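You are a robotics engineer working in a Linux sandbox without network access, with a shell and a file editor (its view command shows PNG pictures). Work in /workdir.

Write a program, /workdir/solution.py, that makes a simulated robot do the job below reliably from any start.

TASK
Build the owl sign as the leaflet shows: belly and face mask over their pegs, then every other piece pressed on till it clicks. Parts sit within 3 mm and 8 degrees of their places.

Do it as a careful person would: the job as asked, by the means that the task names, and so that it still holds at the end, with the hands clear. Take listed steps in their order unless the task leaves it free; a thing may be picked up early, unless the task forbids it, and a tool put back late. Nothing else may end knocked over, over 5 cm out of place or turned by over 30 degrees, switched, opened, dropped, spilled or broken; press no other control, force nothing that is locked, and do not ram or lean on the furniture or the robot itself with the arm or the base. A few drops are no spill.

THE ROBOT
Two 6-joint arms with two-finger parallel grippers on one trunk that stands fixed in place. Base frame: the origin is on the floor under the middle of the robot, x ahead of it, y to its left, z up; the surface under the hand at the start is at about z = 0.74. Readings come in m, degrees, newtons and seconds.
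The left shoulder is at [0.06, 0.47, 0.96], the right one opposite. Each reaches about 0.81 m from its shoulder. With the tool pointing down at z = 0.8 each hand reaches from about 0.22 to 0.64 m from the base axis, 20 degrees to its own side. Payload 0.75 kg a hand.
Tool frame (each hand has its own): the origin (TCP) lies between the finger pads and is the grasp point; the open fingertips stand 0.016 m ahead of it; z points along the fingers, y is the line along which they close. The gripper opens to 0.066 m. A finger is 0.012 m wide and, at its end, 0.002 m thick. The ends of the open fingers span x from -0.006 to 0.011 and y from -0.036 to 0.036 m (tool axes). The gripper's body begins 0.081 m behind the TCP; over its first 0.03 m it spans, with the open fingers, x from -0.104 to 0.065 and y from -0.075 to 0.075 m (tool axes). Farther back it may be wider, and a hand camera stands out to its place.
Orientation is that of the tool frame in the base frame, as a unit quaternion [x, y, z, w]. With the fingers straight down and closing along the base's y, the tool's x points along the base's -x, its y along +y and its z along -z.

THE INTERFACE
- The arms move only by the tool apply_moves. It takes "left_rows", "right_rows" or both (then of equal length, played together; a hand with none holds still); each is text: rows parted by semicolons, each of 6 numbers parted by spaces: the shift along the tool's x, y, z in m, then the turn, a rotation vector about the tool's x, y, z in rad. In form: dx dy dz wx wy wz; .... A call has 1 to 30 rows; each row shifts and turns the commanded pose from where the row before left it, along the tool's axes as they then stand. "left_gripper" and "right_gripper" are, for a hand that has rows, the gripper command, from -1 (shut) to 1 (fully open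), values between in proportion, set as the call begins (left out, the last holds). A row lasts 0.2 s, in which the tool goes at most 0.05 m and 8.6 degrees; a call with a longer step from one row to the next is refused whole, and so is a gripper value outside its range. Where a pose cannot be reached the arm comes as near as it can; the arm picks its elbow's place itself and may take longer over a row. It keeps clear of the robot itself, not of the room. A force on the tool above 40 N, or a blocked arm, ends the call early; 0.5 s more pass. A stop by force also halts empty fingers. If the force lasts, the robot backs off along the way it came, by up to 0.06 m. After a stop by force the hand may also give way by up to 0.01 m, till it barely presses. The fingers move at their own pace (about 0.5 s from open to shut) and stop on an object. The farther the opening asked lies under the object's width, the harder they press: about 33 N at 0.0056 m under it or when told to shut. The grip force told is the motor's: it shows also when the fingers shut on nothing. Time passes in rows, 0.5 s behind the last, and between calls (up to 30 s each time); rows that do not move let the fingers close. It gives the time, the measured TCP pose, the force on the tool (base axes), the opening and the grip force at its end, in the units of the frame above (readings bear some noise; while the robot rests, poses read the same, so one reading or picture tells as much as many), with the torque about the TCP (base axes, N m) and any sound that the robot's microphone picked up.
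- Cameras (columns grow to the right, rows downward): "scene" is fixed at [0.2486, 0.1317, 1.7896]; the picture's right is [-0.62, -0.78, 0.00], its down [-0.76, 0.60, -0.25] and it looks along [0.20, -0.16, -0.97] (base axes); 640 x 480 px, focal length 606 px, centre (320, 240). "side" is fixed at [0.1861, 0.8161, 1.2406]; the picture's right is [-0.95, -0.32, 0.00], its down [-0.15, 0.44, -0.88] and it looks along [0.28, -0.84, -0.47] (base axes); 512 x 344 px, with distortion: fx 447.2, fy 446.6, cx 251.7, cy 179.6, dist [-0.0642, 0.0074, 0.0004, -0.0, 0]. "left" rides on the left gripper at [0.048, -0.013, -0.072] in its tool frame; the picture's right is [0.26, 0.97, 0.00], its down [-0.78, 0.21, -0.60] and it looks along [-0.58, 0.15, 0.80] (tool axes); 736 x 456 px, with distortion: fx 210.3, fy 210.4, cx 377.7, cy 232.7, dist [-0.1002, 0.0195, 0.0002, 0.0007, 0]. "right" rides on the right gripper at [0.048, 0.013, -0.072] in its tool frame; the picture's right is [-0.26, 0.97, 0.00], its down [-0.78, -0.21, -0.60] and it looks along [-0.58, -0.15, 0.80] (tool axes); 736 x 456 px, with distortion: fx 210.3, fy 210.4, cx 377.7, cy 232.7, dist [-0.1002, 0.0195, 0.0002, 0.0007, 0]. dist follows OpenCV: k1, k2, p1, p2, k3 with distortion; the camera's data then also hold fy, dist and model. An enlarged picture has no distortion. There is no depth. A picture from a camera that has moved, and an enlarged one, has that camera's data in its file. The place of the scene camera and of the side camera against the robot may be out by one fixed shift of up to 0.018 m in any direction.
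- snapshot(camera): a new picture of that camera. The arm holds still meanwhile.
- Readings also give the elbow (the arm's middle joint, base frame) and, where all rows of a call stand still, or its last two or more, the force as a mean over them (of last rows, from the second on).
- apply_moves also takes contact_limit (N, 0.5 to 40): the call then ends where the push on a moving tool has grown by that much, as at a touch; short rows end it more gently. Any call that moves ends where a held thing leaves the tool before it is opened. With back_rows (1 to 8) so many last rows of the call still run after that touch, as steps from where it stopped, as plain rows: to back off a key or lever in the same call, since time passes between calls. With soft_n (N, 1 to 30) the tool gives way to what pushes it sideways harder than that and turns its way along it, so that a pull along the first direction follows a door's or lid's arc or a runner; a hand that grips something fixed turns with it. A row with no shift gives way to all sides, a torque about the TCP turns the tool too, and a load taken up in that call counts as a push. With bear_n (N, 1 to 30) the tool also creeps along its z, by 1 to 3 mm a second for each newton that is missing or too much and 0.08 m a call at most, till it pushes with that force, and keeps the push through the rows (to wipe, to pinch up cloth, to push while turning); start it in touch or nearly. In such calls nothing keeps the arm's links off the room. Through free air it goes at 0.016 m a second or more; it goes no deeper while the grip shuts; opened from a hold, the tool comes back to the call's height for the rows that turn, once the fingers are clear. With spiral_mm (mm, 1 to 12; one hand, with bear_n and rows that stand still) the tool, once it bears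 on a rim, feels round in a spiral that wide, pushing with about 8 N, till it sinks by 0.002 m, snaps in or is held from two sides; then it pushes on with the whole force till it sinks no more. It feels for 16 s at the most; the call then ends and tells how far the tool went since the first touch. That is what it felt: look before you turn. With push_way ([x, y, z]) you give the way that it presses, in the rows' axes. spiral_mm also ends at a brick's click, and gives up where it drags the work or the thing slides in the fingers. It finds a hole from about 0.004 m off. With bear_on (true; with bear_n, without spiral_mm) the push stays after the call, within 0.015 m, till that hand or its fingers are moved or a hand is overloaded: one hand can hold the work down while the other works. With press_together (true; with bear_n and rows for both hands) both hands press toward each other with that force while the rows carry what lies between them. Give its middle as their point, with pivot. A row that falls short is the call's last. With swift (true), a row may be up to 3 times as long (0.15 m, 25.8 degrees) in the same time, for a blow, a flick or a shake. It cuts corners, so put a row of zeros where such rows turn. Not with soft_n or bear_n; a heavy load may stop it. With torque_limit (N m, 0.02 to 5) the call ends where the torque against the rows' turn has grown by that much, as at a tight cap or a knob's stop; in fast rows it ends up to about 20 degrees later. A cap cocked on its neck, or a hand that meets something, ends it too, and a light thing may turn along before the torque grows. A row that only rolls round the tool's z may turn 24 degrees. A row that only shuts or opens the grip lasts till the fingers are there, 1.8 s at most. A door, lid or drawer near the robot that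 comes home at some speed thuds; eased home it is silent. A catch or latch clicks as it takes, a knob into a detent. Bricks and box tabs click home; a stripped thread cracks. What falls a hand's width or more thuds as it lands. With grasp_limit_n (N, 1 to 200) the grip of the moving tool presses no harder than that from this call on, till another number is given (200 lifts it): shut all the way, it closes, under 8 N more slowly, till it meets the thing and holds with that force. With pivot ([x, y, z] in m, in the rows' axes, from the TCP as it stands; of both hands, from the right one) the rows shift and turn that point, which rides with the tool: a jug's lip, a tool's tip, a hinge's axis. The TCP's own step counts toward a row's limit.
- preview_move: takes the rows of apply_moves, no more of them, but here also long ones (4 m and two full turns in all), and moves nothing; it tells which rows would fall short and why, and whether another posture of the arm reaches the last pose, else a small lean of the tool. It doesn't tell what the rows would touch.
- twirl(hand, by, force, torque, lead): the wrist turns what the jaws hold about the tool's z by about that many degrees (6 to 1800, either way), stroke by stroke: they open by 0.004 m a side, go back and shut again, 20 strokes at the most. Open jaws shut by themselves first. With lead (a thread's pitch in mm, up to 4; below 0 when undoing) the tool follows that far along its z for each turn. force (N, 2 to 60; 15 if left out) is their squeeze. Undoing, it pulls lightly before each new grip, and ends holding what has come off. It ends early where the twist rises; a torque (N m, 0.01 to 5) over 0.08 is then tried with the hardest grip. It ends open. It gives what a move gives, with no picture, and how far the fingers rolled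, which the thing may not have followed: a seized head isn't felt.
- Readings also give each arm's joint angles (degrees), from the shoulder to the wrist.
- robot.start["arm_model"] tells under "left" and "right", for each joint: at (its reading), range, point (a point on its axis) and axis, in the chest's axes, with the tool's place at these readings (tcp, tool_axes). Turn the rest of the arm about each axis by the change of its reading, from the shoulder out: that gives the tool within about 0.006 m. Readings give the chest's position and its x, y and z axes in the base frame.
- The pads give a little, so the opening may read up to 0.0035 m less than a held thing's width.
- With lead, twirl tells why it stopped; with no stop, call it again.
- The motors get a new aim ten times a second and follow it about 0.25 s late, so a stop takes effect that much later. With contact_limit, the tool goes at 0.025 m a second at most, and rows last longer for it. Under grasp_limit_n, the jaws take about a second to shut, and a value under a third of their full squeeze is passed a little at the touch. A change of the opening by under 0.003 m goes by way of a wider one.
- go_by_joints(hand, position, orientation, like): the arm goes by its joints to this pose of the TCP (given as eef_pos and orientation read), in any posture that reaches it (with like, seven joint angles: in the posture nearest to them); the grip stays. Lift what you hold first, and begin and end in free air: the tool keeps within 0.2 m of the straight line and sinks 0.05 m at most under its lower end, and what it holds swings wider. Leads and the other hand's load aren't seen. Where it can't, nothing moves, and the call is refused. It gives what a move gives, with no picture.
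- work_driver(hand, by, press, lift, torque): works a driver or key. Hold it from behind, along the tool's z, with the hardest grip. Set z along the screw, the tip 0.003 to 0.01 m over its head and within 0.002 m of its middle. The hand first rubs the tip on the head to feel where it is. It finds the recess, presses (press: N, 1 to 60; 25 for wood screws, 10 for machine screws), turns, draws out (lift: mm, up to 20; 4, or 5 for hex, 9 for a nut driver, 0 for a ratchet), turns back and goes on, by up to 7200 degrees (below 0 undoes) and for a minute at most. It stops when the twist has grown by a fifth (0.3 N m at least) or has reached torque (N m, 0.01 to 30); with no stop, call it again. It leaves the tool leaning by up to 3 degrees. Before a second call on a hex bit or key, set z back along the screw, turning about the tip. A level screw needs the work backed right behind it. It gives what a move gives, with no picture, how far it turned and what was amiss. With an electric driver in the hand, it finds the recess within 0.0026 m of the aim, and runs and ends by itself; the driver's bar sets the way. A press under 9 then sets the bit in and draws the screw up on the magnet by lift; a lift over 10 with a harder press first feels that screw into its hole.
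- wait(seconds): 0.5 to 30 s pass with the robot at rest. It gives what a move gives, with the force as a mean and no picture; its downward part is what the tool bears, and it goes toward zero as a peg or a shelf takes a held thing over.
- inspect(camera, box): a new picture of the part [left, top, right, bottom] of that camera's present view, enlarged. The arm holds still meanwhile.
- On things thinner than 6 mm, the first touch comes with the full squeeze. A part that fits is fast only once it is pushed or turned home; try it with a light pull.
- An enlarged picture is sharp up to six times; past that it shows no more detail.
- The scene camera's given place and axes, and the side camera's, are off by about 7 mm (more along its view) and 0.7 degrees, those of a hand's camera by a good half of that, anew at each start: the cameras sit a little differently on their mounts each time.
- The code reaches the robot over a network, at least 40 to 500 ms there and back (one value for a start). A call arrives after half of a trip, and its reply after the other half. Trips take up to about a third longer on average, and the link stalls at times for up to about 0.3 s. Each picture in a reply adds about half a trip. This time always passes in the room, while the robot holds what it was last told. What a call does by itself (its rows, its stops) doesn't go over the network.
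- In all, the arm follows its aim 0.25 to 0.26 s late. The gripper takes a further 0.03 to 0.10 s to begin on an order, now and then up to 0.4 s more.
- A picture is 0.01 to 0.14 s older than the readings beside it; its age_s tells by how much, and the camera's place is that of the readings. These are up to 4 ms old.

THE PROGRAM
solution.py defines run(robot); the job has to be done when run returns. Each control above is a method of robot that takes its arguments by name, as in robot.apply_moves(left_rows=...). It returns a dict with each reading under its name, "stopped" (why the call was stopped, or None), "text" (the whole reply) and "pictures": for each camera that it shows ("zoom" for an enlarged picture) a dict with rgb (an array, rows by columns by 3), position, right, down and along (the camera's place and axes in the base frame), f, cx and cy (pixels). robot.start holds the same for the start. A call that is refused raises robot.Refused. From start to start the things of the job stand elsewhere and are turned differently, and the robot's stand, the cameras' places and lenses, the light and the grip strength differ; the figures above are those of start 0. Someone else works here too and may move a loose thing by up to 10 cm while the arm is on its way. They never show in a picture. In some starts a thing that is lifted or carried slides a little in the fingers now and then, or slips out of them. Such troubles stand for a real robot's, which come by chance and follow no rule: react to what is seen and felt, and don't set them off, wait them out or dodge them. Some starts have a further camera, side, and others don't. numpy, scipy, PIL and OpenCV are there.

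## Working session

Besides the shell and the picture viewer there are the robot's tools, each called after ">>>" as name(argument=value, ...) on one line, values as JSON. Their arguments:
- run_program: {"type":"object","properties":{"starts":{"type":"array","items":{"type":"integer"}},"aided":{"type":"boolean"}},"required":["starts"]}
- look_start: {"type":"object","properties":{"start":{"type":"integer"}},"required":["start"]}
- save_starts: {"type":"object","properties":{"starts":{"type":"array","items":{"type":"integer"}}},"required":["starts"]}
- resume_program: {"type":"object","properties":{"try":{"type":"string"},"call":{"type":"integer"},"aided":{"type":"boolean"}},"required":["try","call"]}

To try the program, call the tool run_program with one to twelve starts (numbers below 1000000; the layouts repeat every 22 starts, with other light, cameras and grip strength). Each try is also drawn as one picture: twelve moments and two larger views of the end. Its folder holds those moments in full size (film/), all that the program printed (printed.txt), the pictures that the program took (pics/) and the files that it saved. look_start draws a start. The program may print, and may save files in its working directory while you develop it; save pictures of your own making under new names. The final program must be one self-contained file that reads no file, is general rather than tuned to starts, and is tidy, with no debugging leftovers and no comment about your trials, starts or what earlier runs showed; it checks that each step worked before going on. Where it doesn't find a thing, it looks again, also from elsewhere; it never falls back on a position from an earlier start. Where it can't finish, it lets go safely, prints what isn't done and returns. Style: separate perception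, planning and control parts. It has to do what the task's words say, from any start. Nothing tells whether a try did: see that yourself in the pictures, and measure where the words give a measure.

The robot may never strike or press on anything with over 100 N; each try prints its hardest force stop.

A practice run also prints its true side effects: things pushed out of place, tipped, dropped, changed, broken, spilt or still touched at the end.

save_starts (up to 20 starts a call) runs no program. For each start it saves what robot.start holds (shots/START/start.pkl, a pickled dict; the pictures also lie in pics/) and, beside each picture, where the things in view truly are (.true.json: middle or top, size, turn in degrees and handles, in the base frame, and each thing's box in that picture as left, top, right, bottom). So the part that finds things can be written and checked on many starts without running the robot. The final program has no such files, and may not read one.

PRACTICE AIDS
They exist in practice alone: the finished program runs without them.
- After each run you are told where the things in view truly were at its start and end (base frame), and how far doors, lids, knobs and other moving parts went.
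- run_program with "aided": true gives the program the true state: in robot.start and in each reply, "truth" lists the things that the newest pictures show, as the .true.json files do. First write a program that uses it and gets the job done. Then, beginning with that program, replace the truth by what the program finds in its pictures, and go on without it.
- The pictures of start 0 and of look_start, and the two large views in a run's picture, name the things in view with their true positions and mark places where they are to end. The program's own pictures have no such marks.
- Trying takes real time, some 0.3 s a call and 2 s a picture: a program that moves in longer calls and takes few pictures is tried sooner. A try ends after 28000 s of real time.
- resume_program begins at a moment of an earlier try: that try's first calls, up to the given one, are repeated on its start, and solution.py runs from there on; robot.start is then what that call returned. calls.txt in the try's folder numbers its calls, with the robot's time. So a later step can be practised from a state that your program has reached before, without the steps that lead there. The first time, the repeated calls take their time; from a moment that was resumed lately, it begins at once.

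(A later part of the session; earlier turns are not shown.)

```bash
cd /workdir && cat src/f_world.py src/g_planner.py
```

```text
# ----------------------------------------------------------------------------
# Planning: what is known of the table
# ----------------------------------------------------------------------------

class Piece:
    def __init__(self, kind, pose):
        self.kind, self.pose = kind, pose

    @property
    def middle(self):
        return apply(self.pose, self.kind.middle)

    def solid(self):
        return self.kind.solid(self.pose)


class World:
    """The poses of the things on the table, and which of the leaflet's steps are done."""

    def __init__(self, plaque, board, leaflet):
        self.plaque, self.board, self.leaflet = plaque, board, leaflet
        self.table = board[2, 3] - BOARD_THICKNESS
        self.loose, self.done = [], []
        self.failed_grasps = {kind: [] for kind in KINDS}

    def missing(self):
        """The kinds of the pieces that are neither on the plaque nor known to lie somewhere."""
        kinds = [kind for kind, _ in STEPS[len(self.done):]]
        for piece in self.loose:
            kinds.remove(piece.kind)
        return kinds

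    def standing(self, without=None):
        """The solids that may hide edges from a camera."""
        return mounted(self.plaque, self.done) + [piece.solid() for piece in self.loose if piece is not without]

    def relief(self, without=None):
        ground = [apply(self.board, BOARD_SLAB)] + [apply(self.plaque, layer) for layer in PLAQUE_LAYERS]
        return Relief(self.table, ground + self.standing(without))

    def may_hold_piece(self, point, on_plaque, other_than=None):
        """Whether a patch of colour at this point may be a loose piece that is not yet known."""
        known = [apply(self.plaque @ place, kind.middle) for kind, place in self.done]
        known += [piece.middle for piece in self.loose if piece is not other_than]
        return ((on_plaque or BASE(apply(inverse(self.plaque), point)[:2] / MM) > 0)
                and LEAFLET(apply(inverse(self.leaflet), point)[:2] / MM) > 0
                and all(norm((point - middle)[:2]) > 0.013 for middle in known))

    def note(self, kind, pose, eye):
        """Add a piece seen from afar, moved along the line of sight till it lies on what is under it."""
        sight = apply(pose, kind.middle) - eye
        gap = self.relief().clearance(apply(pose, 0.8 * (kind.ring - kind.middle) + kind.middle - THICKNESS * UP))
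        self.loose.append(Piece(kind, shifted(pose, -gap * sight / sight[2])))

    def offset(self, piece, place):
        """How far the piece is to the side of its place, and how far its highest point is over it."""
        ring = apply(inverse(self.plaque @ place) @ piece.pose, piece.kind.ring)
        aside = norm(ring.mean(0)[:2]) if piece.kind is EYE else norm((ring - piece.kind.ring)[:, :2]).max()
        return aside, ring[:, 2].max()

    def leaflet_gap(self, points):
        """How far the nearest of each set of points stays from the leaflet, which leans back."""
        x, y, z = np.moveaxis(apply(inverse(self.leaflet), points), -1, 0)
        return np.maximum(LEAFLET_SLOPE * z - x, np.abs(y) - LEAFLET_HALF_WIDTH).min(-1)


class Relief:
    """The height of whatever stands on the table, on a millimetre grid."""

    LOW, HIGH = np.array([0.05, -0.75]), np.array([0.95, 0.75])

    def __init__(self, table, solids):
        self.heights = np.full(((self.HIGH - self.LOW) / MM).astype(int)[::-1], table, np.float32)
        for rings in solids:
            cells = self.cells(rings)
            corner, (width, height) = cells.min((0, 1)), np.ptp(cells, axis=(0, 1)) + 1
            covered = np.zeros((height, width), np.uint8)
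            for ring in cells - corner:
                cv2.fillPoly(covered, [ring], 1)
            top = rings[np.argmax(rings[..., 2].mean(1))]
            a, b, c = np.linalg.lstsq(with_z((top[:, :2] - self.LOW) / MM - corner, 1.0), top[:, 2], rcond=None)[0]
            plane = np.clip(a * np.arange(width) + b * np.arange(height)[:, None] + c, table, rings[..., 2].max())
            patch = self.heights[corner[1]:corner[1] + height, corner[0]:corner[0] + width]
            np.maximum(patch, plane * covered, out=patch)

    def cells(self, points):
        return np.clip(np.rint((points[..., :2] - self.LOW) / MM), 0,
                       np.array(self.heights.shape[::-1]) - 1).astype(np.int32)

    def at(self, points):
        cells = self.cells(points)
        return self.heights[cells[..., 1], cells[..., 0]]

    def widened(self, margin):
        wider = copy.copy(self)
        wider.heights = cv2.dilate(self.heights, np.ones((2 * round(margin / MM) + 1,) * 2, np.uint8))
        return wider

    def clearance(self, points):
        """How far the lowest of each set of points lies over what is under it."""
        return np.min(points[..., 2] - self.at(points), -1)


# ----------------------------------------------------------------------------
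# Planning: grasps, places to put a piece down, pressing poses and paths
# ----------------------------------------------------------------------------

def skewed(grips, skews):
    """The grips, and the same turned to either side; closing fingers turn the piece back into line."""
    return grips + [(point, angle + side * skew, cost + 1 + (skew / 15) ** 2)
                    for point, angle, cost in grips for skew in skews for side in (-1, 1)]


# For each kind: where the fingertips may go in mm, the direction of closing in degrees, and a cost.
GRIPS = {
    BELLY: [((0, 0), angle, (angle / 14) ** 2) for angle in range(-24, 25, 8)],
    MASK: [((29 * side, 0), 90 + side * angle, max(0, abs(angle - 15) - 15) / 15)
           for side in (-1, 1) for angle in range(-15, 60, 8)],
    RIGHT_WING: skewed([((-0.5, y), 0, abs(y - 6) / 12) for y in (-8, -2, 6, 11)], (12, 24)),
    LEFT_WING: skewed([((0.5, y), 0, abs(y - 6) / 12) for y in (-8, -2, 6, 11)], (12, 24)),
    BEAK: [((-0.9 * side, 3.2), -25.6 * side, 0) for side in (-1, 1)] + [((0, 7.2), 0, 0.4), ((0, 0), 90, 1.0)],
    EYE: [((0, 0), angle, 0) for angle in range(0, 180, 15)],
    MOON: [((5.8, -2), 161.1 + angle, (angle / 14) ** 2) for angle in range(-24, 25, 12)]
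    + [((0, 0), 71.1 + angle, 0.3 + (angle / 18) ** 2) for angle in range(-24, 25, 8)],
    BRANCH: skewed([((x, 0), 90, (x / 55) ** 2) for x in (-62, -45, -30, -15, 0, 15, 30, 40)], (12, 24, 36)),
}
LEANS = np.radians(np.arange(-40, 51, 5))
FINGER_ROOM = 5 * MM
TRAVEL_ROOM = 20 * MM
LOOK_HEIGHT = 45 * MM
REGRASP_COST = 3.0


def tool_at(tip, axes):
    """The tool's pose with the middle of its fingertips at this point."""
    return make_pose(tip - axes @ TIP, axes)


class Grasps:
    """All ways to hold a kind of piece: the tool's pose in the piece's frame, the width to span and a cost."""

    def __init__(self, kind):
        depths = (8 * MM, 6.5 * MM) if kind is BELLY else (8 * MM,)
        grasps = [self.grasp(kind, *grip, heading, lean, depth)
                  for grip, heading, lean, depth in itertools.product(GRIPS[kind], (0, np.pi), LEANS, depths)]
        usable = [grasp for grasp in grasps if grasp[1] < FULL_OPENING - 8 * MM]
        self.poses, self.widths, self.costs = map(np.array, zip(*usable))

    @staticmethod
    def grasp(kind, point, angle, cost, heading, lean, depth):
        """Leaning fingers grip near their tips' low corner, and their low edges cross the piece's rim behind it."""
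        frame, axes = flat_pose(*np.multiply(point, MM), 0, np.radians(angle - 90)), tool_axes(heading, lean)
        downhill = np.copysign(1, lean) * axes[:, 0]
        tip = -downhill * min(abs(lean), 0.6) * 5 * MM
        tip[2] = TIP_HALF_WIDTH * abs(downhill[2]) - depth
        ring = apply(inverse(frame), kind.felt_ring)
        along = (ring[:, 0] - tip[0]) * np.sign(downhill[0])
        gripped = ring[np.abs(along) < TIP_HALF_WIDTH, 1]
        passed = ring[(along > -TIP_HALF_WIDTH) & (along < TIP_HALF_WIDTH + 0.8 * depth * np.tan(abs(lean) + 0.3)), 1]
        tip[1] = (passed.max() + passed.min()) / 2
        cost += 0.5 * (lean / 0.5) ** 2 + (np.ptp(passed) - np.ptp(gripped)) / (3 * MM) + (8 * MM - depth) / (3 * MM)
        return frame @ tool_at(tip, axes), np.ptp(passed), cost


GRASPS = {kind: Grasps(kind) for kind in KINDS}


def opening_for(width):
    return np.minimum(width + 2 * FINGER_ROOM, FULL_OPENING)


def release_height(kind):
    """How far over its seat a piece may be let go."""
    return {BELLY: 4 * MM, MASK: 5 * MM}.get(kind, 2 * MM)


class Pick:
    """A planned grasp: which arm, the tool's pose, the width it closes on, and the cost of the whole step."""

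    def __init__(self, cost=np.inf, arm=None, pose=None, width=0.0):
        self.cost, self.arm, self.pose, self.width = cost, arm, pose, width


class Planner:
    """Chooses how to bring one piece to its place, given the table as it is."""

    def __init__(self, world, arms, piece, place):
        self.world, self.arms, self.piece, self.kind = world, arms, piece, piece.kind
        yaws = np.arange(24) * np.pi / 12 if self.kind is EYE else [0.0]
        self.places = np.array([place @ flat_pose(0, 0, 0, yaw) for yaw in yaws])
        self.relief = world.relief(without=piece)
        self.near, self.far = self.relief.widened(2 * MM), self.relief.widened(8 * MM)
        self.grasps = GRASPS[self.kind]

    def hand_cost(self, arm, poses):
        """The cost of the arm's posture and of the room left under the hand."""
        cost = arm.strain(poses)
        usable = np.isfinite(cost)
        hand = apply_each(poses[usable], HAND_POINTS)
        room = np.minimum(self.far.clearance(hand), self.world.leaflet_gap(hand) - 5 * MM)
        cost[usable] = (np.maximum(cost[usable], arm.strain(shifted(poses[usable], LOOK_HEIGHT * UP)))
                        + np.where(room > 2 * MM, (np.maximum(0.02 - room, 0) / 0.01) ** 2, np.inf))
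        return cost

    @staticmethod
    def sight_cost(arm, poses, normal):
        slant = angle_between(poses[..., :3, :3] @ (arm.mount[:3, 3] - TIP), normal)
        return (np.maximum(slant - 0.6, 0) / 0.5) ** 2 + 30 * np.maximum(slant - 1.2, 0)

    def placing_cost(self, arm, grasps, widths):
        """The cost of putting the piece on, for each of its equal places and each grasp."""
        poses = shifted((self.world.plaque @ self.places)[:, None] @ grasps, release_height(self.kind) * UP)
        cost = self.hand_cost(arm, poses) + 1.5 * max(1, 0.03 / self.kind.radius) * self.sight_cost(arm, poses, UP)
        usable = np.isfinite(cost)
        fingers = apply_each(poses[usable], finger_points(np.broadcast_to(widths, cost.shape)[usable] + 3 * MM))
        dip, close = (np.maximum(-relief.clearance(fingers), 0) / MM for relief in (self.relief, self.near))
        cost[usable] += np.where(dip < 3, dip + 0.15 * close, np.inf)
        return cost

    def picking(self, arm):
        """For each grasp, the tool's best pose at the piece as it lies, and its cost."""
        grasps, normal = self.grasps, self.piece.pose[:3, 2]
        fingers = finger_points(opening_for(grasps.widths))
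        best_cost, best_poses = np.full(len(grasps.costs), np.inf), self.piece.pose @ grasps.poses
        for step in (0, -4 * MM, 4 * MM):
            poses = self.piece.pose @ grasps.poses
            rolls = np.cross(poses[:, :3, 1], normal) * np.arcsin(step / grasps.widths)[:, None]
            poses = shifted(turned_about(poses, rolls, apply_each(poses, TIP[None])[:, 0]), abs(step) / 2 * normal)
            rise = np.maximum(1.5 * MM - self.near.clearance(apply_each(poses, fingers)), 0)
            poses = shifted(poses, rise[:, None] * UP)
            cost = np.where(rise + abs(step) < 5.5 * MM, ((rise + abs(step)) / MM) ** 2 / 6, np.inf)
            cost += grasps.costs + self.hand_cost(arm, poses) + 0.3 * self.sight_cost(arm, poses, normal)
            better = cost < best_cost
            best_cost[better], best_poses[better] = cost[better], poses[better]
        for failed in self.world.failed_grasps[self.kind]:
            best_cost += 3 * np.exp(-(angle_between(grasps.poses[:, :3, 1], failed[:3, 1]) / 0.2) ** 2
                                    - (angle_between(grasps.poses[:, :3, 2], failed[:3, 2]) / 0.3) ** 2)
        return best_poses, best_cost

    def onward_costs(self):
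        return {arm: self.placing_cost(arm, self.grasps.poses, self.grasps.widths).min(0) for arm in self.arms}

    def rests(self):
        """Free, flat places for the piece to lie, and the cost of going on from each."""
        grid = np.stack(np.meshgrid(np.arange(0.27, 0.64, 0.03), np.arange(-0.42, 0.43, 0.04)), -1).reshape(-1, 2)
        spots = with_z(grid, self.relief.at(grid) + THICKNESS)
        spots = spots[spots[:, 2] < self.world.board[2, 3] + THICKNESS + MM]
        turns = np.array([flat_pose(0, 0, 0, yaw) @ make_pose(-self.kind.middle) for yaw in np.arange(12) * np.pi / 6])
        poses = np.concatenate([shifted(turns, spot) for spot in spots])
        ring = self.kind.ring[::3]
        around = np.vstack([ring + margin * unit(with_z(slope(self.kind.shape, ring[:, :2] / MM), 0.0))
                            for margin in (-8 * MM, 0, 8 * MM, 16 * MM, 24 * MM)])
        heights = self.relief.at(apply_each(poses, around)) - poses[:, None, 2, 3] + THICKNESS
        poses = poses[(heights.max(1) < MM) & (heights[:, :3 * len(ring)].min(1) > -MM)]
        cost = np.full(len(poses), 5 * REGRASP_COST)
        for arm, onward in self.onward_costs.items():
            total = onward + self.grasps.costs
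            for index in np.argsort(total)[:8]:
                cost = np.minimum(cost, total[index] + self.hand_cost(arm, poses @ self.grasps.poses[index]))
        return poses, cost + 2 * (norm(poses[:, :2, 3] - self.piece.pose[:2, 3])
                                  + norm(poses[:, :2, 3] - self.world.plaque[:2, 3]))

    def best_rest(self, arm, grasp):
        """The best place to lay the piece down when it is held like this, and the cost from there on."""
        poses, onward = self.rests
        cost = onward + self.hand_cost(arm, poses @ grasp)
        return (cost.min(), poses[np.argmin(cost)]) if len(cost) else (np.inf, None)

    def pick(self, favourite=None):
        """The best grasp, for bringing the piece straight to its place or by way of a rest."""
        options, best = [], Pick()
        for arm in self.arms:
            poses, cost = self.picking(arm)
            if favourite is not None:
                turning = angle_between(poses[:, :3, 0], favourite.pose[:3, 0])
                cost += np.minimum(2 * turning, 1.5) if arm is favourite.arm else 3
            options.append((arm, poses, cost))
            total = cost + self.onward_costs[arm]
            index = np.argmin(total)
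            if total[index] < best.cost:
                best = Pick(total[index], arm, poses[index], self.grasps.widths[index])
        for arm, poses, cost in options:
            for index in np.argsort(cost)[:10]:
                if cost[index] + REGRASP_COST < best.cost:
                    total = cost[index] + REGRASP_COST + self.best_rest(arm, self.grasps.poses[index])[0]
                    if total < best.cost:
                        best = Pick(total, arm, poses[index], self.grasps.widths[index])
        return best


def tools_at(point, leans):
    """Poses with the fingertips at the point, for all headings and these leans."""
    headings, leans = np.meshgrid(np.arange(24) * np.pi / 12, leans)
    return tool_at(point, tool_axes(headings.ravel(), leans.ravel()))


def calibration_poses(world, arm, count):
    """Poses that view the plaque with the wrist in very different postures."""
    poses = tools_at(world.plaque[:3, 3], np.radians(np.arange(-30, 31, 10)))
    poses = shifted(poses, -0.095 * poses[:, :3, 2])
    poses = np.concatenate([shifted(poses, step * unit(arm.chain.shoulder - poses[0, :3, 3]) * (1, 1, 0))
                            for step in (0, 0.04, 0.08)])
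    eyes = (poses @ arm.mount)[:, :3, 3] - world.plaque[:3, 3]
    cost = arm.strain(poses) + 3 * angle_between(eyes, UP) ** 2 + 20 * np.maximum(0.12 - eyes[:, 2], 0)
    cost += np.repeat([0, 0.4, 1.0], len(poses) // 3)
    cost[world.leaflet_gap(apply_each(poses, HAND_POINTS)) < 0.04] = np.inf
    wrists = arm.calibration.joints(poses)[:, 3:] * (1.5, 2.5, 1)
    chosen = [np.argmin(cost)]
    while len(chosen) < count:
        novelty = norm(wrists[:, None] - wrists[chosen]).min(1)
        chosen.append(np.argmin(cost - 3 * novelty))
    return poses[sorted(chosen, key=lambda index: abs(wrists[index, 2] - wrists[chosen[0], 2]))]


def upright_pose(world, arms, point):
    """The arm and pose that have the fingertips at this point, as upright as can be."""
    relief = world.relief().widened(8 * MM)
    poses = tools_at(point, LEANS)
    hand = apply_each(poses, HAND_POINTS)
    room = np.minimum(relief.clearance(hand), world.leaflet_gap(hand) - 0.01)
    cost = np.where(room > 5 * MM, (angle_between(poses[:, :3, 2], -UP) / 0.35) ** 2, 1000)
    costs = [cost + np.maximum(arm.strain(poses), arm.strain(shifted(poses, LOOK_HEIGHT * UP))) + arm.is_parked
             for arm in arms]
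    arm, index = np.unravel_index(np.argmin(costs), np.shape(costs))
    return (arms[arm], poses[index]) if np.min(costs) < 1000 else (None, None)


def travel_path(world, arm, goal):
    """Poses from the tool's to the goal that pass over everything, keeping a held piece as level as can be."""
    start, end, load = arm.joints, arm.calibration.joints(goal), arm.load
    count = 3 + int(np.abs(end - start).max() / np.radians(5))
    shares = np.linspace(0, 1, count)[:, None]
    sweep = arm.calibration.tool(start + shares * (end - start))
    points = np.vstack([finger_points(arm.opening), HAND_POINTS])
    righting = np.zeros((count, 3))
    if load is not None:
        points = np.vstack([points, apply(load.pose, load.kind.ring[::3] - THICKNESS * UP)])
        normals = (sweep @ load.pose)[:, :3, 2]
        righting = np.cross(normals, unit(normals[0] + shares * (normals[-1] - normals[0])))
    relief = world.relief().widened(0.018)
    inward, arch = unit((arm.chain.shoulder - sweep[:, :3, 3]) * (1, 1, 0)), np.sqrt(4 * shares * (1 - shares))
    options = []
    for levelling, pull, rise in itertools.product((1, 0.5, 0) if load else (0,), (0, 0.03, 0.07, 0.12), (0, 0.06)):
        poses = shifted(turned_about(sweep, levelling * righting, sweep[:, :3, 3]), arch * (pull * inward + rise * UP))
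        lift = maximum_filter1d(np.maximum(TRAVEL_ROOM - relief.clearance(apply_each(poses, points)), 0), 3)
        poses = shifted(poses, lift[:, None] * UP)
        gap = world.leaflet_gap(apply_each(poses, points))
        jump = np.abs(np.diff(arm.calibration.joints(poses), axis=0)).max()
        cost = (np.minimum(arm.strain(poses), 30).mean() + 10 * (pull + rise) + 300 * np.maximum(0.03 - gap, 0).mean()
                + 10 * (1 - levelling) * norm(righting).max() + 100 * (jump > 0.6))
        options.append((cost, poses))
    return [*min(options, key=lambda option: option[0])[1], goal]
```

```bash
cd /workdir && cat src/a_geometry.py src/b_models.py
```

```text
import contextlib
import copy
import functools
import itertools

import numpy as np
import cv2
from scipy.ndimage import maximum_filter1d
from scipy.optimize import least_squares, lsq_linear
from scipy.spatial.transform import Rotation

MM = 0.001
UP = np.array([0.0, 0.0, 1.0])


# ----------------------------------------------------------------------------
# Geometry: poses are 4 x 4 matrices, lengths are metres, angles are radians
# ----------------------------------------------------------------------------

def turn(vector):
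    return cv2.Rodrigues(np.asarray(vector, float))[0]


def turn_vector(matrix):
    return Rotation.from_matrix(matrix).as_rotvec()


def make_pose(position=(0, 0, 0), axes=np.eye(3)):
    pose = np.zeros(np.shape(axes)[:-2] + (4, 4))
    pose[..., :3, :3], pose[..., :3, 3], pose[..., 3, 3] = axes, position, 1
    return pose


def flat_pose(x, y, z, yaw=0.0):
    return make_pose((x, y, z), turn(yaw * UP))


def inverse(pose):
    return np.linalg.inv(pose)


def apply(pose, points):
    return np.asarray(points) @ pose[:3, :3].T + pose[:3, 3]


def apply_each(poses, points):
    """The points as carried by each of the poses."""
    return points @ np.swapaxes(poses[..., :3, :3], -1, -2) + poses[..., None, :3, 3]


def shifted(poses, shift):
    poses = np.array(poses)
    poses[..., :3, 3] += shift
    return poses


def nudged(pose, step):
    """The pose shifted by step[:3] and turned about its own origin by step[3:]."""
    return make_pose(pose[:3, 3] + step[:3], turn(step[3:]) @ pose[:3, :3])


def difference(pose, base):
    """The step that nudges base onto pose."""
    return np.r_[pose[:3, 3] - base[:3, 3], turn_vector(pose[:3, :3] @ base[:3, :3].T)]


def subdivided(poses, shift, angle=0.11):
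    """The poses with more between them, so that no step is longer than shift or turns by more than angle."""
    finer = [poses[0]]
    for before, after in zip(poses, poses[1:]):
        step = difference(after, before)
        count = 1 + int(max(norm(step[:3]) / shift, norm(step[3:]) / angle))
        finer += [nudged(before, step * (k + 1) / count) for k in range(count)]
    return np.array(finer)


def turned_about(poses, vectors, points):
    """Each pose turned by its rotation vector about its point."""
    turns = Rotation.from_rotvec(vectors).as_matrix()
    poses = np.array(poses)
    poses[..., :3, 3] = points + np.einsum("...ij,...j->...i", turns, poses[..., :3, 3] - points)
    poses[..., :3, :3] = turns @ poses[..., :3, :3]
    return poses


def yaw_of(pose):
    return np.arctan2(pose[1, 0] - pose[0, 1], pose[0, 0] + pose[1, 1])


def tilt_of(pose):
    return np.arccos(np.clip(pose[2, 2], -1, 1))


def levelled(pose):
    return flat_pose(*pose[:3, 3], yaw_of(pose))


def angle_between(a, b):
    return np.arccos(np.clip(np.sum(unit(a) * unit(b), -1), -1, 1))


def wrapped(angle):
    return (angle + np.pi) % (2 * np.pi) - np.pi


def norm(vectors):
    return np.linalg.norm(vectors, axis=-1)


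def unit(vectors):
    return vectors / np.maximum(norm(vectors), 1e-12)[..., None]


def with_z(points, z):
    points = np.asarray(points, float)
    return np.concatenate([points, np.broadcast_to(z, points.shape[:-1])[..., None]], -1)


def centroid(corners):
    """The middle and the area of a polygon."""
    moments = cv2.moments(np.asarray(corners, np.float32))
    return np.array([moments["m10"], moments["m01"]]) / max(moments["m00"], 1e-9), moments["m00"]


# Flat shapes are signed distance functions of points in millimetres.

def ellipse(x, y, a, b=None):
    radii = np.array([a, b or a], float)

    def distance(p):
        q = (p - (x, y)) / radii + 1e-9
        return norm(q) * (norm(q) - 1) / norm(q / radii)
    return distance


def polygon(corners, radius=0.0):
    """A polygon, or a line if it has two corners, widened by radius."""
    corners = np.asarray(corners, float)

    def distance(p):
        nearest = np.full(p.shape[:-1], np.inf)
        inside = np.zeros(p.shape[:-1], bool)
        for a, b in zip(corners, np.roll(corners, -1, 0)):
            edge, q = b - a, p - a
            along = np.clip(q @ edge / (edge @ edge), 0, 1)
            nearest = np.minimum(nearest, norm(q - along[..., None] * edge))
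            if edge[1]:
                inside ^= (((a[1] > p[..., 1]) != (b[1] > p[..., 1]))
                           & (q[..., 0] < q[..., 1] * edge[0] / edge[1]))
        return np.where(inside, -nearest, nearest) - radius
    return distance


def box(x, y, width, height, radius=0.0):
    def distance(p):
        q = np.abs(p - (x, y)) - (width / 2 - radius, height / 2 - radius)
        return norm(np.maximum(q, 0)) + np.minimum(q.max(-1), 0) - radius
    return distance


def star(x, y, radius, waist=0.42):
    angles = np.pi / 2 + np.arange(10) * np.pi / 5
    radii = radius * np.tile([1, waist], 5)
    return polygon(np.c_[x + radii * np.cos(angles), y + radii * np.sin(angles)])


def union(*shapes):
    return lambda p: np.min([shape(p) for shape in shapes], axis=0)


def without(shape, *cuts):
    return lambda p: np.max([shape(p)] + [-cut(p) for cut in cuts], axis=0)


def mirrored(shape):
    return lambda p: shape(p * (-1, 1))


def slope(shape, p, step=0.01):
    return np.stack([shape(p + d) - shape(p - d) for d in step * np.eye(2)], -1) / (2 * step)


def outlines(shape, extent, spacing):
    """The shape's closed borders, each as evenly spaced points in millimetres."""
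    cell = 0.5
    axis = np.arange(-extent, extent, cell)
    inside = shape(np.stack(np.meshgrid(axis, axis), -1)) < 0
    borders = []
    for contour in cv2.findContours(inside.astype(np.uint8), cv2.RETR_LIST, cv2.CHAIN_APPROX_NONE)[0]:
        points = contour[:, 0] * cell - extent
        if len(points) < 12:
            continue
        for resample in (True, False):
            for _ in range(3):
                points = points - shape(points)[:, None] * unit(slope(shape, points))
            if resample:
                ring = np.vstack([points, points[:1]])
                length = np.r_[0, np.cumsum(norm(np.diff(ring, axis=0)))]
                stops = np.linspace(0, length[-1], max(12, int(length[-1] / spacing)), endpoint=False)
                points = np.c_[np.interp(stops, length, ring[:, 0]), np.interp(stops, length, ring[:, 1])]
        borders.append(points)
    return borders


# ----------------------------------------------------------------------------
# The kit: shapes in millimetres, with z = 0 on a thing's coloured top
# ----------------------------------------------------------------------------

THICKNESS = 10 * MM
PEG_LENGTH = 8 * MM


class Face:
    """A level face of one colour, and the edge of it that pictures show."""

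    def __init__(self, shape, top, bottom, edge=None):
        self.shape, self.top, self.bottom, self.edge = shape, top, bottom, edge or shape


class Model:
    """Points and outward normals along the edges of a thing's faces, and along the foot of its wall.

    The colour of the top runs down the outer wall by the height of the band. Edges that face a rare way weigh more.
    """

    def __init__(self, faces, extent, spacing, shade, feet, band=0.0):
        self.shade, self.floor = shade, -band
        rows = []
        for number, face in enumerate(faces):
            for rank, border in enumerate(sorted(outlines(face.edge, extent, spacing), key=len, reverse=True)):
                normals = unit(slope(face.edge, border))
                aside = 0.5 * normals[:, ::-1] * (-1, 1)
                smooth = np.sum(unit(slope(face.edge, border + aside))
                                * unit(slope(face.edge, border - aside)), 1) > 0.85
                for is_foot in range(2 if feet and rank == 0 else 1):
                    height, paint = (face.bottom, 0) if is_foot else (face.top, band * (rank == 0))
                    rows += [(*point * MM, height * MM, *normal, 0, number, paint, is_foot)
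                             for point, normal in zip(border[smooth], normals[smooth])]
        rows = np.array(rows)
        self.points, self.normals, self.face_index = rows[:, :3], rows[:, 3:6], rows[:, 6].astype(int)
        self.band, self.is_foot = rows[:, 7], rows[:, 8] > 0
        squares = self.normals[:, :2] ** 2
        self.weights = np.mean(squares / squares.mean(0), 1) * np.where(self.is_foot, 0.3, 1.0)
        axis = np.arange(-extent, extent, 2 * spacing)
        grid = np.stack(np.meshgrid(axis, axis), -1).reshape(-1, 2)
        self.inner_points = [with_z(grid[face.shape(grid) < -2.5], face.top) * MM for face in faces]
        self.neighbours = np.array([np.argsort(norm(self.inner_points[face] - point))[:21]
                                    for face, point in zip(self.face_index, self.points)])

    def top_at(self, place):
        """A sparser model of the top alone, moved to this place."""
        moved, keep = copy.copy(self), np.flatnonzero(~self.is_foot)[::3]
        for name in ("points", "normals", "face_index", "band", "is_foot", "weights", "neighbours"):
            setattr(moved, name, getattr(self, name)[keep])
        moved.points, moved.normals = apply(place, moved.points), moved.normals @ place[:3, :3].T
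        moved.inner_points = [apply(place, points) for points in self.inner_points]
        moved.floor = self.floor + place[2, 3]
        return moved


class Kind:
    """One sort of piece: its outline, colour, sockets, engraved lines, and the outline that fingers meet."""

    def __init__(self, name, shape, tint, sockets, cuts=(), lines=(), clicks=True, felt=None):
        self.name, self.shape, self.tint, self.clicks = name, shape, tint, clicks
        self.engraving = with_z(np.reshape(lines, (-1, 2)), 0.0) * MM
        self.sockets = with_z(sockets, -10.0) * MM
        self.model = Model([Face(without(shape, *cuts), 0, -10)], 80, 1.0, 0.35, feet=True, band=2 * MM * clicks)
        self.ring, self.felt_ring = (with_z(outlines(s, 80, 2.0)[0], 0.0) * MM for s in (shape, felt or shape))
        self.middle, self.area = centroid(self.ring[:, :2] / MM)
        self.middle = with_z(self.middle, 0.0) * MM
        self.radius = norm(self.ring - self.middle).max()

    def solid(self, pose):
        """The lower and the upper ring of the piece at this pose."""
        return apply(pose, np.stack([self.ring - THICKNESS * UP, self.ring]))


WING_SHAPE = polygon([(-6, 27), (0.2, 27.8), (8.1, 13.6), (8.3, -12.9), (0, -31), (-5.7, -20.4), (-9.6, 9)], 8)
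FEATHERS = np.array([np.linspace(a, b, 10) for x, tip in ((-8, -3.7), (-1, -0.2), (6, 3.3))
                     for a, b in (((x, 19), (x + 2.5, -3)), ((x + 2.5, -3), (tip, -25.5)))])
SCALLOPS = [(x + 4.7 * np.cos(a), y - 4.7 * np.sin(a)) for a in np.linspace(0.3, np.pi - 0.3, 7)
            for x, y in ((-11, 8.3), (0, 8.3), (11, 8.3), (-16, -1.7), (-5.5, -1.7), (5.5, -1.7), (16, -1.7))]
BELLY = Kind("belly", ellipse(0, 0, 26, 33), "white", [(0, 16), (0, -16)],
             [ellipse(0, 16, 3.3), ellipse(0, -16, 3.3)], SCALLOPS, clicks=False)
MASK = Kind("face mask", union(ellipse(29, 0, 26.5), ellipse(-29, 0, 26.5), ellipse(0, -12, 17, 27)), "white",
            [(29, 0), (-29, 0), (0, -22)],
            [ellipse(29, 0, 3.3), ellipse(-29, 0, 3.3), box(0, -22, 8.3, 8.3)], clicks=False)
RIGHT_WING = Kind("right wing", WING_SHAPE, "orange", [(0.3, 15.4), (0.3, -18.6)], lines=FEATHERS)
LEFT_WING = Kind("left wing", mirrored(WING_SHAPE), "orange", [(-0.3, 15.4), (-0.3, -18.6)],
                 lines=FEATHERS * (-1, 1))
BEAK = Kind("beak", polygon([(0, 12.84), (9.92, 7.69), (0, -13.04), (-9.92, 7.69)], 1.69), "red", [(0, 2.3)])
EYE = Kind("eye", ellipse(0, 0, 18.5), "yellow", [(0, 0)], [ellipse(0, 0, 9)])
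MOON = Kind("moon", without(ellipse(0, 0, 20), ellipse(-16.72, 5.71, 16.43)), "white", [(8, 0)],
            felt=without(ellipse(0, 0, 20), ellipse(-22.9, 7.8, 16.43)))
BRANCH = Kind("branch", union(box(0, 0, 150, 20, 8), polygon([(53.8, 6), (70, 17)], 4)), "green",
              [(-52, 0), (36, 0)])
KINDS = (BELLY, MASK, LEFT_WING, RIGHT_WING, BEAK, EYE, MOON, BRANCH)

EAR = polygon([(39.3, 78.2), (64, 100), (64, 44.4)])
BODY = union(ellipse(0, 46, 64, 40), ellipse(0, -18, 50, 64), EAR, mirrored(EAR))
BAR = box(-4, -89, 130, 12, 5)
BASE = box(0, 0, 216, 220, 20)
PADS = [box(x, -27, 14, 56, 6) for x in (-37, 37)]
STARS = union(*[star(x, y, radius + 0.25, 0.43) for x, y, radius in
                [(-85, 85, 7), (0, 99, 4), (-88, 20, 5), (90, 12, 6), (-82, -50, 6), (86, -40, 4)]])
SKY = without(BASE, BODY, BAR)
PLAQUE = Model([Face(SKY, 0, -10, BASE), Face(SKY, 0, 0, lambda p: -STARS(p)), Face(BODY, 3, 0), Face(BAR, 3, 0)],
               115, 2.0, 0.7, feet=False)

PEGS = [(ellipse(x, y, 3), top) for x, y, top in
        [(-29, 46, 21), (29, 46, 21), (0, -20, 11), (0, -52, 11), (-37, -10, 21), (-37, -44, 21), (37, -10, 21),
         (37, -44, 21), (-52, -89, 11), (36, -89, 11)]] + [(box(0, 24, 8, 8), 21), (box(92, 78, 8, 8), 8)]
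BOARD = box(0, 0, 270, 680)
LEAFLET = box(125, 0, 250, 420)

# The leaflet's steps: each piece, and where its top ends up on the plaque.
STEPS = [(kind, flat_pose(x * MM, y * MM, z * MM)) for kind, x, y, z in [
    (BELLY, 0, -36, 13), (MASK, 0, 46, 13), (LEFT_WING, -36.7, -25.4, 23), (RIGHT_WING, 36.7, -25.4, 23),
    (BEAK, 0, 21.7, 23), (EYE, -29, 46, 23), (EYE, 29, 46, 23), (MOON, 84, 78, 10), (BRANCH, 0, -89, 13)]]


def prism(shape, extent, bottom, top, spacing=3.0):
    ring = outlines(shape, extent, spacing)[0]
    return np.stack([with_z(ring, float(bottom)), with_z(ring, float(top))]) * MM


def slab(x, y, bottom, top):
    ring = [(x[0], y[0]), (x[1], y[0]), (x[1], y[1]), (x[0], y[1])]
    return np.stack([with_z(ring, bottom), with_z(ring, top)]) * MM


PLAQUE_LAYERS = [prism(BASE, 115, -10, 0, 8), prism(BODY, 115, 0, 3), prism(BAR, 115, 0, 3)]
PLAQUE_STUDS = [prism(pad, 60, 3, 13) for pad in PADS] + [prism(peg, 100, 0, top) for peg, top in PEGS]
BOARD_THICKNESS = 9 * MM
BOARD_SLAB = slab((-135, 135), (-340, 340), -9.0, 0.0)
LEAFLET_HALF_WIDTH, LEAFLET_SLOPE = 0.215, 0.3


def mounted(plaque, done):
    """The solids that stand on the plaque at this pose once these steps are done."""
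    return [apply(plaque, stud) for stud in PLAQUE_STUDS] + [kind.solid(plaque @ place) for kind, place in done]


# The gripper in the tool frame. Each finger is a wedge whose end is a short edge along x.
FULL_OPENING = 0.066
TIP = np.array([3, 0, 16]) * MM
TIP_HALF_WIDTH = 5 * MM
FINGER_SECTIONS = [((16, -2, 8, 0, 2), (-40, -21, 20, 4, 25)), ((-38, -21, 20, 4, 27), (-58, -21, 24, 4, 30)),
                   ((-58, -30, 10, 4, 40), (-70, -60, 10, 4, 60))]
HAND_BLOCKS = [slab((-104, 65), (-75, 75), -81.0, -111.0), slab((35, 62), (-30, 30), -62.0, -81.0),
               slab((-60, 60), (-60, 60), -111.0, -240.0)]


def finger_solids(opening):
    return [np.array([[(x, side * (opening / 2 / MM + y), z) for x, y in ((x0, y0), (x1, y0), (x1, y1), (x0, y1))]
                      for z, x0, x1, y0, y1 in section]) * MM for section in FINGER_SECTIONS for side in (-1, 1)]


def surface_points(rings, fractions, per_side):
    """Points on the walls of a four-sided solid."""
    levels = rings[0] + np.reshape(fractions, (-1, 1, 1)) * (rings[1] - rings[0])
    steps = np.arange(per_side)[:, None, None, None] / per_side
    return (levels + steps * (np.roll(levels, 1, 1) - levels)).reshape(-1, 3)


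FINGER_POINTS = np.vstack([surface_points(rings, [0, 0.06, 0.15, 0.3, 0.55, 1], 2) for rings in finger_solids(0)[:2]])
FINGER_SIDES = np.repeat([[0, -0.5, 0], [0, 0.5, 0]], len(FINGER_POINTS) // 2, 0)
HAND_POINTS = np.vstack([surface_points(rings, [0, 1], 5 if rank == 0 else 2) for rank, rings in enumerate(HAND_BLOCKS)])


def finger_points(openings):
    return FINGER_POINTS + np.asarray(openings)[..., None, None] * FINGER_SIDES
```

```bash
cd /workdir && cat src/c_vision.py src/d_cameras.py
```

```text
# ----------------------------------------------------------------------------
# Perception: fitting the models to the edges in pictures
# ----------------------------------------------------------------------------

class View:
    """An enlarged picture, which has no distortion, and the pose of its camera."""

    def __init__(self, picture, pose=None):
        self.rgb = np.asarray(picture["rgb"], np.float32)
        self.height, self.width = self.rgb.shape[:2]
        self.focal = np.array([picture["f"], picture.get("fy", picture["f"])], float)
        self.centre = np.array([picture["cx"], picture["cy"]]) - 0.5
        axes = np.array([picture["right"], picture["down"], picture["along"]]).T
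        self.given_pose = make_pose(picture["position"], Rotation.from_matrix(axes).as_matrix())
        self.pose = self.given_pose if pose is None else pose
        self.blocked = np.zeros(self.rgb.shape[:2], np.uint8)
        self.foreground = []

    @property
    def eye(self):
        return self.pose[:3, 3]

    def project(self, points):
        local = (points - self.eye) @ self.pose[:3, :3]
        return self.centre + self.focal * local[..., :2] / np.maximum(local[..., 2:], 0.005)

    def rays(self, pixels):
        return with_z((pixels - self.centre) / self.focal, 1.0) @ self.pose[:3, :3].T

    def on_level(self, pixels, z):
        """Where the rays through these pixels meet the level plane at height z."""
        rays = self.rays(pixels)
        return self.eye + rays * ((z - self.eye[2]) / np.minimum(rays[..., 2:], -0.05))

    def colours(self, pixels):
        pixels = np.asarray(pixels, np.float32)
        grid = pixels if pixels.ndim == 3 else pixels[:, None]
        found = cv2.remap(self.rgb, grid, None, cv2.INTER_LINEAR, borderMode=cv2.BORDER_REPLICATE)
        return found.reshape(pixels.shape[:-1] + (3,))

    def shows(self, pixels, blocked=None, margin=4):
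        blocked = self.blocked if blocked is None else blocked
        limit = np.array([self.width, self.height]) - 1
        column, row = np.moveaxis(np.clip(np.rint(pixels), 0, limit).astype(int), -1, 0)
        return np.all((pixels > margin) & (pixels < limit - margin), -1) & (blocked[row, column] == 0)

    def cover(self, solids=(), plane=None):
        """The pixels that are missing, or lie behind the foreground or these solids, as far as over the plane."""
        blocked = self.blocked.copy()
        for group, margin in ((solids, 3), (self.foreground, 2 + int(0.012 * self.focal[0]))):
            behind = np.zeros_like(blocked)
            for rings in group if plane is None else parts_over(plane, group):
                lower, upper = np.clip(self.project(rings), -5000, 5000).round().astype(np.int32)
                for ring in (lower, upper):
                    cv2.fillPoly(behind, [ring], 1)
                for wall in np.stack([lower, upper, np.roll(upper, 1, 0), np.roll(lower, 1, 0)], 1):
                    cv2.fillConvexPoly(behind, wall, 1)
            blocked |= cv2.dilate(behind, np.ones((2 * margin + 1,) * 2, np.uint8))
        return blocked


def parts_over(plane, solids):
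    """What rises over the plane z = 0 of this pose, of solids that are each a lower and an upper ring."""
    for lower, upper in solids:
        low, high = ((ring - plane[:3, 3]) @ plane[:3, 2] for ring in (lower, upper))
        if max(low.max(), high.max()) > 2.5 * MM:
            share = np.clip(-low / np.maximum(high - low, 1e-6), 0, 1)
            yield np.stack([lower + share[:, None] * (upper - lower), upper])


def log_colour(rgb):
    return np.log(rgb + 14.0)


def seen_logs(view, points, blocked=None):
    pixels = view.project(points)
    pixels = pixels[view.shows(pixels, blocked)]
    return log_colour(view.colours(pixels)) if len(pixels) else np.zeros((0, 3))


def likeness(colours, reference, shade):
    """From 0 to 1, how well log colours agree with a reference that may be shaded by this much."""
    gap = colours - reference
    brightness = gap.mean(-1)
    hue = norm(gap - brightness[..., None])
    return np.exp(-0.5 * ((hue / 0.17) ** 2 + (brightness / shade) ** 2))


def face_colours(view, blocked, model, pose):
    """For each point of a model's outline, its face's log colour as a whole and as it is lit near that point."""
    colours = np.zeros((len(model.points), 2, 3))
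    for number, inner in enumerate(model.inner_points):
        pixels = view.project(apply(pose, inner))
        logs, shows = log_colour(view.colours(pixels)), view.shows(pixels, blocked)
        if shows.any():
            chosen, whole = model.face_index == number, np.median(logs[shows], 0)
            gap = np.median(((logs - whole) * shows[:, None])[model.neighbours[chosen]], 1)
            brightness = gap.mean(1, keepdims=True)
            colours[chosen, 0] = whole
            colours[chosen, 1] = whole + np.clip(brightness, -1.2, 0.4) + np.clip(gap - brightness, -0.12, 0.12)
    return colours


class Edges:
    """Points of a model's outline and where one view shows them, given what hides its top and its foot."""

    def __init__(self, view, hidden, model, pose, reach):
        self.view = view
        normals = model.normals @ pose[:3, :3].T
        sight = unit(view.eye - apply(pose, model.points))
        facing = np.sum(normals * sight, -1)
        band = model.band * (facing > 0)
        points = model.points - band[:, None] * UP
        world = apply(pose, points)
        pixels = view.project(world)
        tangents = view.project(world + MM * np.cross(pose[:3, 2], normals)) - pixels
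        across = unit(tangents[:, ::-1] * (-1, 1))
        scale = view.focal[0] / np.maximum((world - view.eye) @ view.pose[:3, 2], 0.005)
        foot_shows = view.shows(pixels, hidden[-1]) & (facing * THICKNESS * scale > 4)
        keep = np.where(model.is_foot, foot_shows, view.shows(pixels, hidden[0])) & (sight @ pose[:3, 2] > 0.1)
        self.points, self.across, self.scale = points[keep], across[keep], scale[keep]
        self.pixels, self.is_foot, self.weights = pixels[keep], model.is_foot[keep], model.weights[keep]
        self.strength = np.zeros(keep.sum())
        if keep.any():
            shade = np.where(band * facing * scale > 1.5, 0.8, model.shade)
            self._search(face_colours(view, hidden[0], model, pose)[keep], shade[keep, None], reach)

    def _search(self, colours, shade, reach):
        """Along each normal, take the best step from the face's colour to any other."""
        reach = np.clip(reach * self.scale, 2.5, 45)[:, None]
        half = int(np.ceil(reach.max())) + 6
        steps = np.arange(-half, half + 1.0)
        line = self.pixels[:, None] + steps[:, None] * self.across[:, None]
        along = self.across[:, None, ::-1] * (-1, 1)
        profile = np.mean([self.view.colours(line + side * along) for side in (-1, 0, 1)], 0)
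        logs = log_colour(profile)
        at = lambda values, offset: values[:, 6 + offset:len(steps) - 6 + offset]
        change = norm(np.gradient(profile, axis=1))
        like = np.maximum(*(likeness(logs, colours[:, None, k], shade) for k in (0, 1)))
        inside = np.maximum(at(like, -2), at(like, -3))
        outside = (at(like, 2) + at(like, 4) + at(like, 6)) / 3
        darkness = np.clip((colours[:, 0].max() - at(logs, -2).max(-1)) / 0.8, 0, 1)
        brightening = at(logs, 2).mean(-1) > at(logs, -2).mean(-1)
        fitting = np.where(self.is_foot[:, None], darkness * brightening, inside * (1 - 0.7 * outside))
        contrast = norm(at(logs, 2) - at(logs, -2))
        peak = (at(change, 0) >= at(change, -1)) & (at(change, 0) > at(change, 1))
        sharpness = at(change, 0) / (at(change, 0) + 5)
        score = fitting * peak * sharpness * np.minimum(contrast / 0.4, 1)
        offsets = steps[6:-6]
        best = np.argmax(score * np.exp(-0.7 * (offsets / reach) ** 2) * (np.abs(offsets) <= reach + 0.5), 1)
        rows = np.arange(len(best))
        before, middle, after = (at(change, k)[rows, best] for k in (-1, 0, 1))
        fraction = np.clip(0.5 * (before - after) / np.minimum(before - 2 * middle + after, -1e-6), -0.5, 0.5)
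        self.strength = np.clip(score[rows, best] / 0.25 - 0.2, 0, 1)
        self.pixels = self.pixels + (offsets[best] + fraction)[:, None] * self.across


class Fit:
    """A pose, the share and number of visible outline points that confirm it, and their relative error."""

    def __init__(self, pose, support=0.0, count=0, error=np.inf):
        self.pose, self.support, self.count, self.error = pose, support, count, error


def fit_edges(models, view, pose, reach, leeway, solids=(), axes=np.eye(3)):
    """Refine the pose of models that are fixed to each other, starting within reach of the truth.

    leeway holds the standard deviations, along and about the axes, by which it may differ from the start.
    """
    prior = pose
    whiten = np.kron(np.eye(2), axes.T) / np.array(leeway)[:, None]
    stiffness = whiten.T @ whiten
    hidden = {floor: [view.cover(solids, pose @ flat_pose(0, 0, floor))] for floor in {m.floor for m in models}}
    if models[0].is_foot.any():
        hidden[models[0].floor].append(view.cover(solids))
    probes = np.diag([1e-5] * 3 + [1e-4] * 3)
    reaches = [reach]
    while reaches[-1] > 0.8 * MM:
        reaches.append(reaches[-1] * 0.55)
    for reach in reaches + reaches[-1:]:
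        edges = [Edges(view, hidden[model.floor], model, pose, reach) for model in models]
        points, pixels, across, is_foot, weights, scale, strength = (
            np.concatenate([getattr(e, name) for e in edges])
            for name in ("points", "pixels", "across", "is_foot", "weights", "scale", "strength"))
        if np.sum(strength > 0.5) < 8:
            return Fit(pose)
        misses = lambda at: np.sum((view.project(apply(at, points)) - pixels) * across, -1)
        residual = misses(pose)
        jacobian = np.stack([(misses(nudged(pose, p)) - residual) / p.sum() for p in probes], 1)
        for width in (1.2, 0.7, 0.45):
            limit = np.maximum(width * np.minimum(reach * scale, 45), 1.3)
            trust = strength * weights * np.maximum(1 - (residual / limit) ** 2, 0) ** 2
            weight = trust / np.maximum(np.maximum(0.5, 0.25 * limit), 0.2 * MM * scale) ** 2
            normal = jacobian.T @ (weight[:, None] * jacobian) + stiffness
            step = -np.linalg.solve(normal, jacobian.T @ (weight * residual) + stiffness @ difference(pose, prior))
            pose = nudged(pose, step)
            residual = misses(pose)
    agrees = (np.abs(residual) < np.maximum(1.0, 0.25 * MM * scale)) & (strength > 0.3)
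    error = np.sqrt(np.sum(trust * (residual / np.maximum(1.0, 0.25 * MM * scale)) ** 2) / max(trust.sum(), 1e-6))
    return Fit(pose, np.average(agrees, weights=weights), int(np.sum(agrees & ~is_foot)), error)


# ----------------------------------------------------------------------------
# Perception: taking pictures and listening
# ----------------------------------------------------------------------------

class Setback(Exception):
    """A step did not go as planned; it can be tried again."""


class Link:
    """Passes calls on to the robot, and counts the pieces heard to snap on, less those heard to pop off."""

    def __init__(self, robot):
        self.robot, self.start, self.clicks = robot, robot.start, 0

    def call(self, name, **arguments):
        try:
            reply = getattr(self.robot, name)(**arguments)
        except self.robot.Refused as refusal:
            raise Setback(f"{name} was refused: {refusal}")
        heard = " ".join(line for line in reply["text"].splitlines() if line.startswith("heard"))
        self.clicks += heard.count("snap") - heard.count("pop")
        return reply


class Camera:
    """Takes enlarged pictures of chosen parts of a camera's view."""

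    def __init__(self, link, name):
        self.link, self.name = link, name
        picture = link.start["pictures"][name]
        self.lens = View(picture)
        self.distortion = np.array(picture.get("dist", np.zeros(5)), float)
        self.size = np.array([self.lens.width, self.lens.height], float)

    def pixels(self, local):
        """Where the plain, distorted picture shows these points of the camera's frame."""
        flat = np.clip(local[:, :2] / np.maximum(local[:, 2:], 0.01), -1.7, 1.7)
        squared = np.sum(flat ** 2, 1, keepdims=True)
        k1, k2, _, _, k3 = self.distortion
        return self.lens.centre + self.lens.focal * flat * (1 + squared * (k1 + squared * (k2 + squared * k3)))

    def enlarge(self, low, high):
        span = self.size * np.clip(np.max((high - low) / self.size), 1 / 6, 1)
        corner = np.clip((low + high - span) / 2, 0, self.size - span)
        box = np.rint(np.r_[corner, corner + span]).astype(int).tolist()
        return View(self.link.call("inspect", camera=self.name, box=box)["pictures"]["zoom"])

    def mosaic(self, local, zoom):
        """One view of all these points of the camera's frame, pieced together from enlarged pictures."""
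        pixels = self.pixels(local)
        low, high = np.clip(pixels.min(0), 0, self.size), np.clip(pixels.max(0), 0, self.size)
        counts = np.maximum(np.ceil((high - low) * zoom / self.size), 1).astype(int)
        cell = (high - low) / counts
        tiles = [self.enlarge(low + cell * place - 3, low + cell * (place + np.ones(2)) + 3)
                 for place in np.ndindex(*counts)]
        whole = copy.copy(tiles[0])
        corners = np.array([(np.array([[0, 0], [t.width, t.height]]) - t.centre) / t.focal for t in tiles])
        whole.centre = -corners[:, 0].min(0) * whole.focal
        whole.width, whole.height = (corners[:, 1].max(0) * whole.focal + whole.centre).astype(int)
        whole.rgb = np.zeros((whole.height, whole.width, 3), np.float32)
        whole.blocked = np.ones((whole.height, whole.width), np.uint8)
        for tile in tiles:
            scale = whole.focal / tile.focal
            warp = np.c_[np.diag(scale), whole.centre - scale * tile.centre]
            for source, target in ((tile.rgb, whole.rgb), (tile.blocked, whole.blocked)):
                cv2.warpAffine(source, warp, (whole.width, whole.height), target, borderMode=cv2.BORDER_TRANSPARENT)
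        return whole
```

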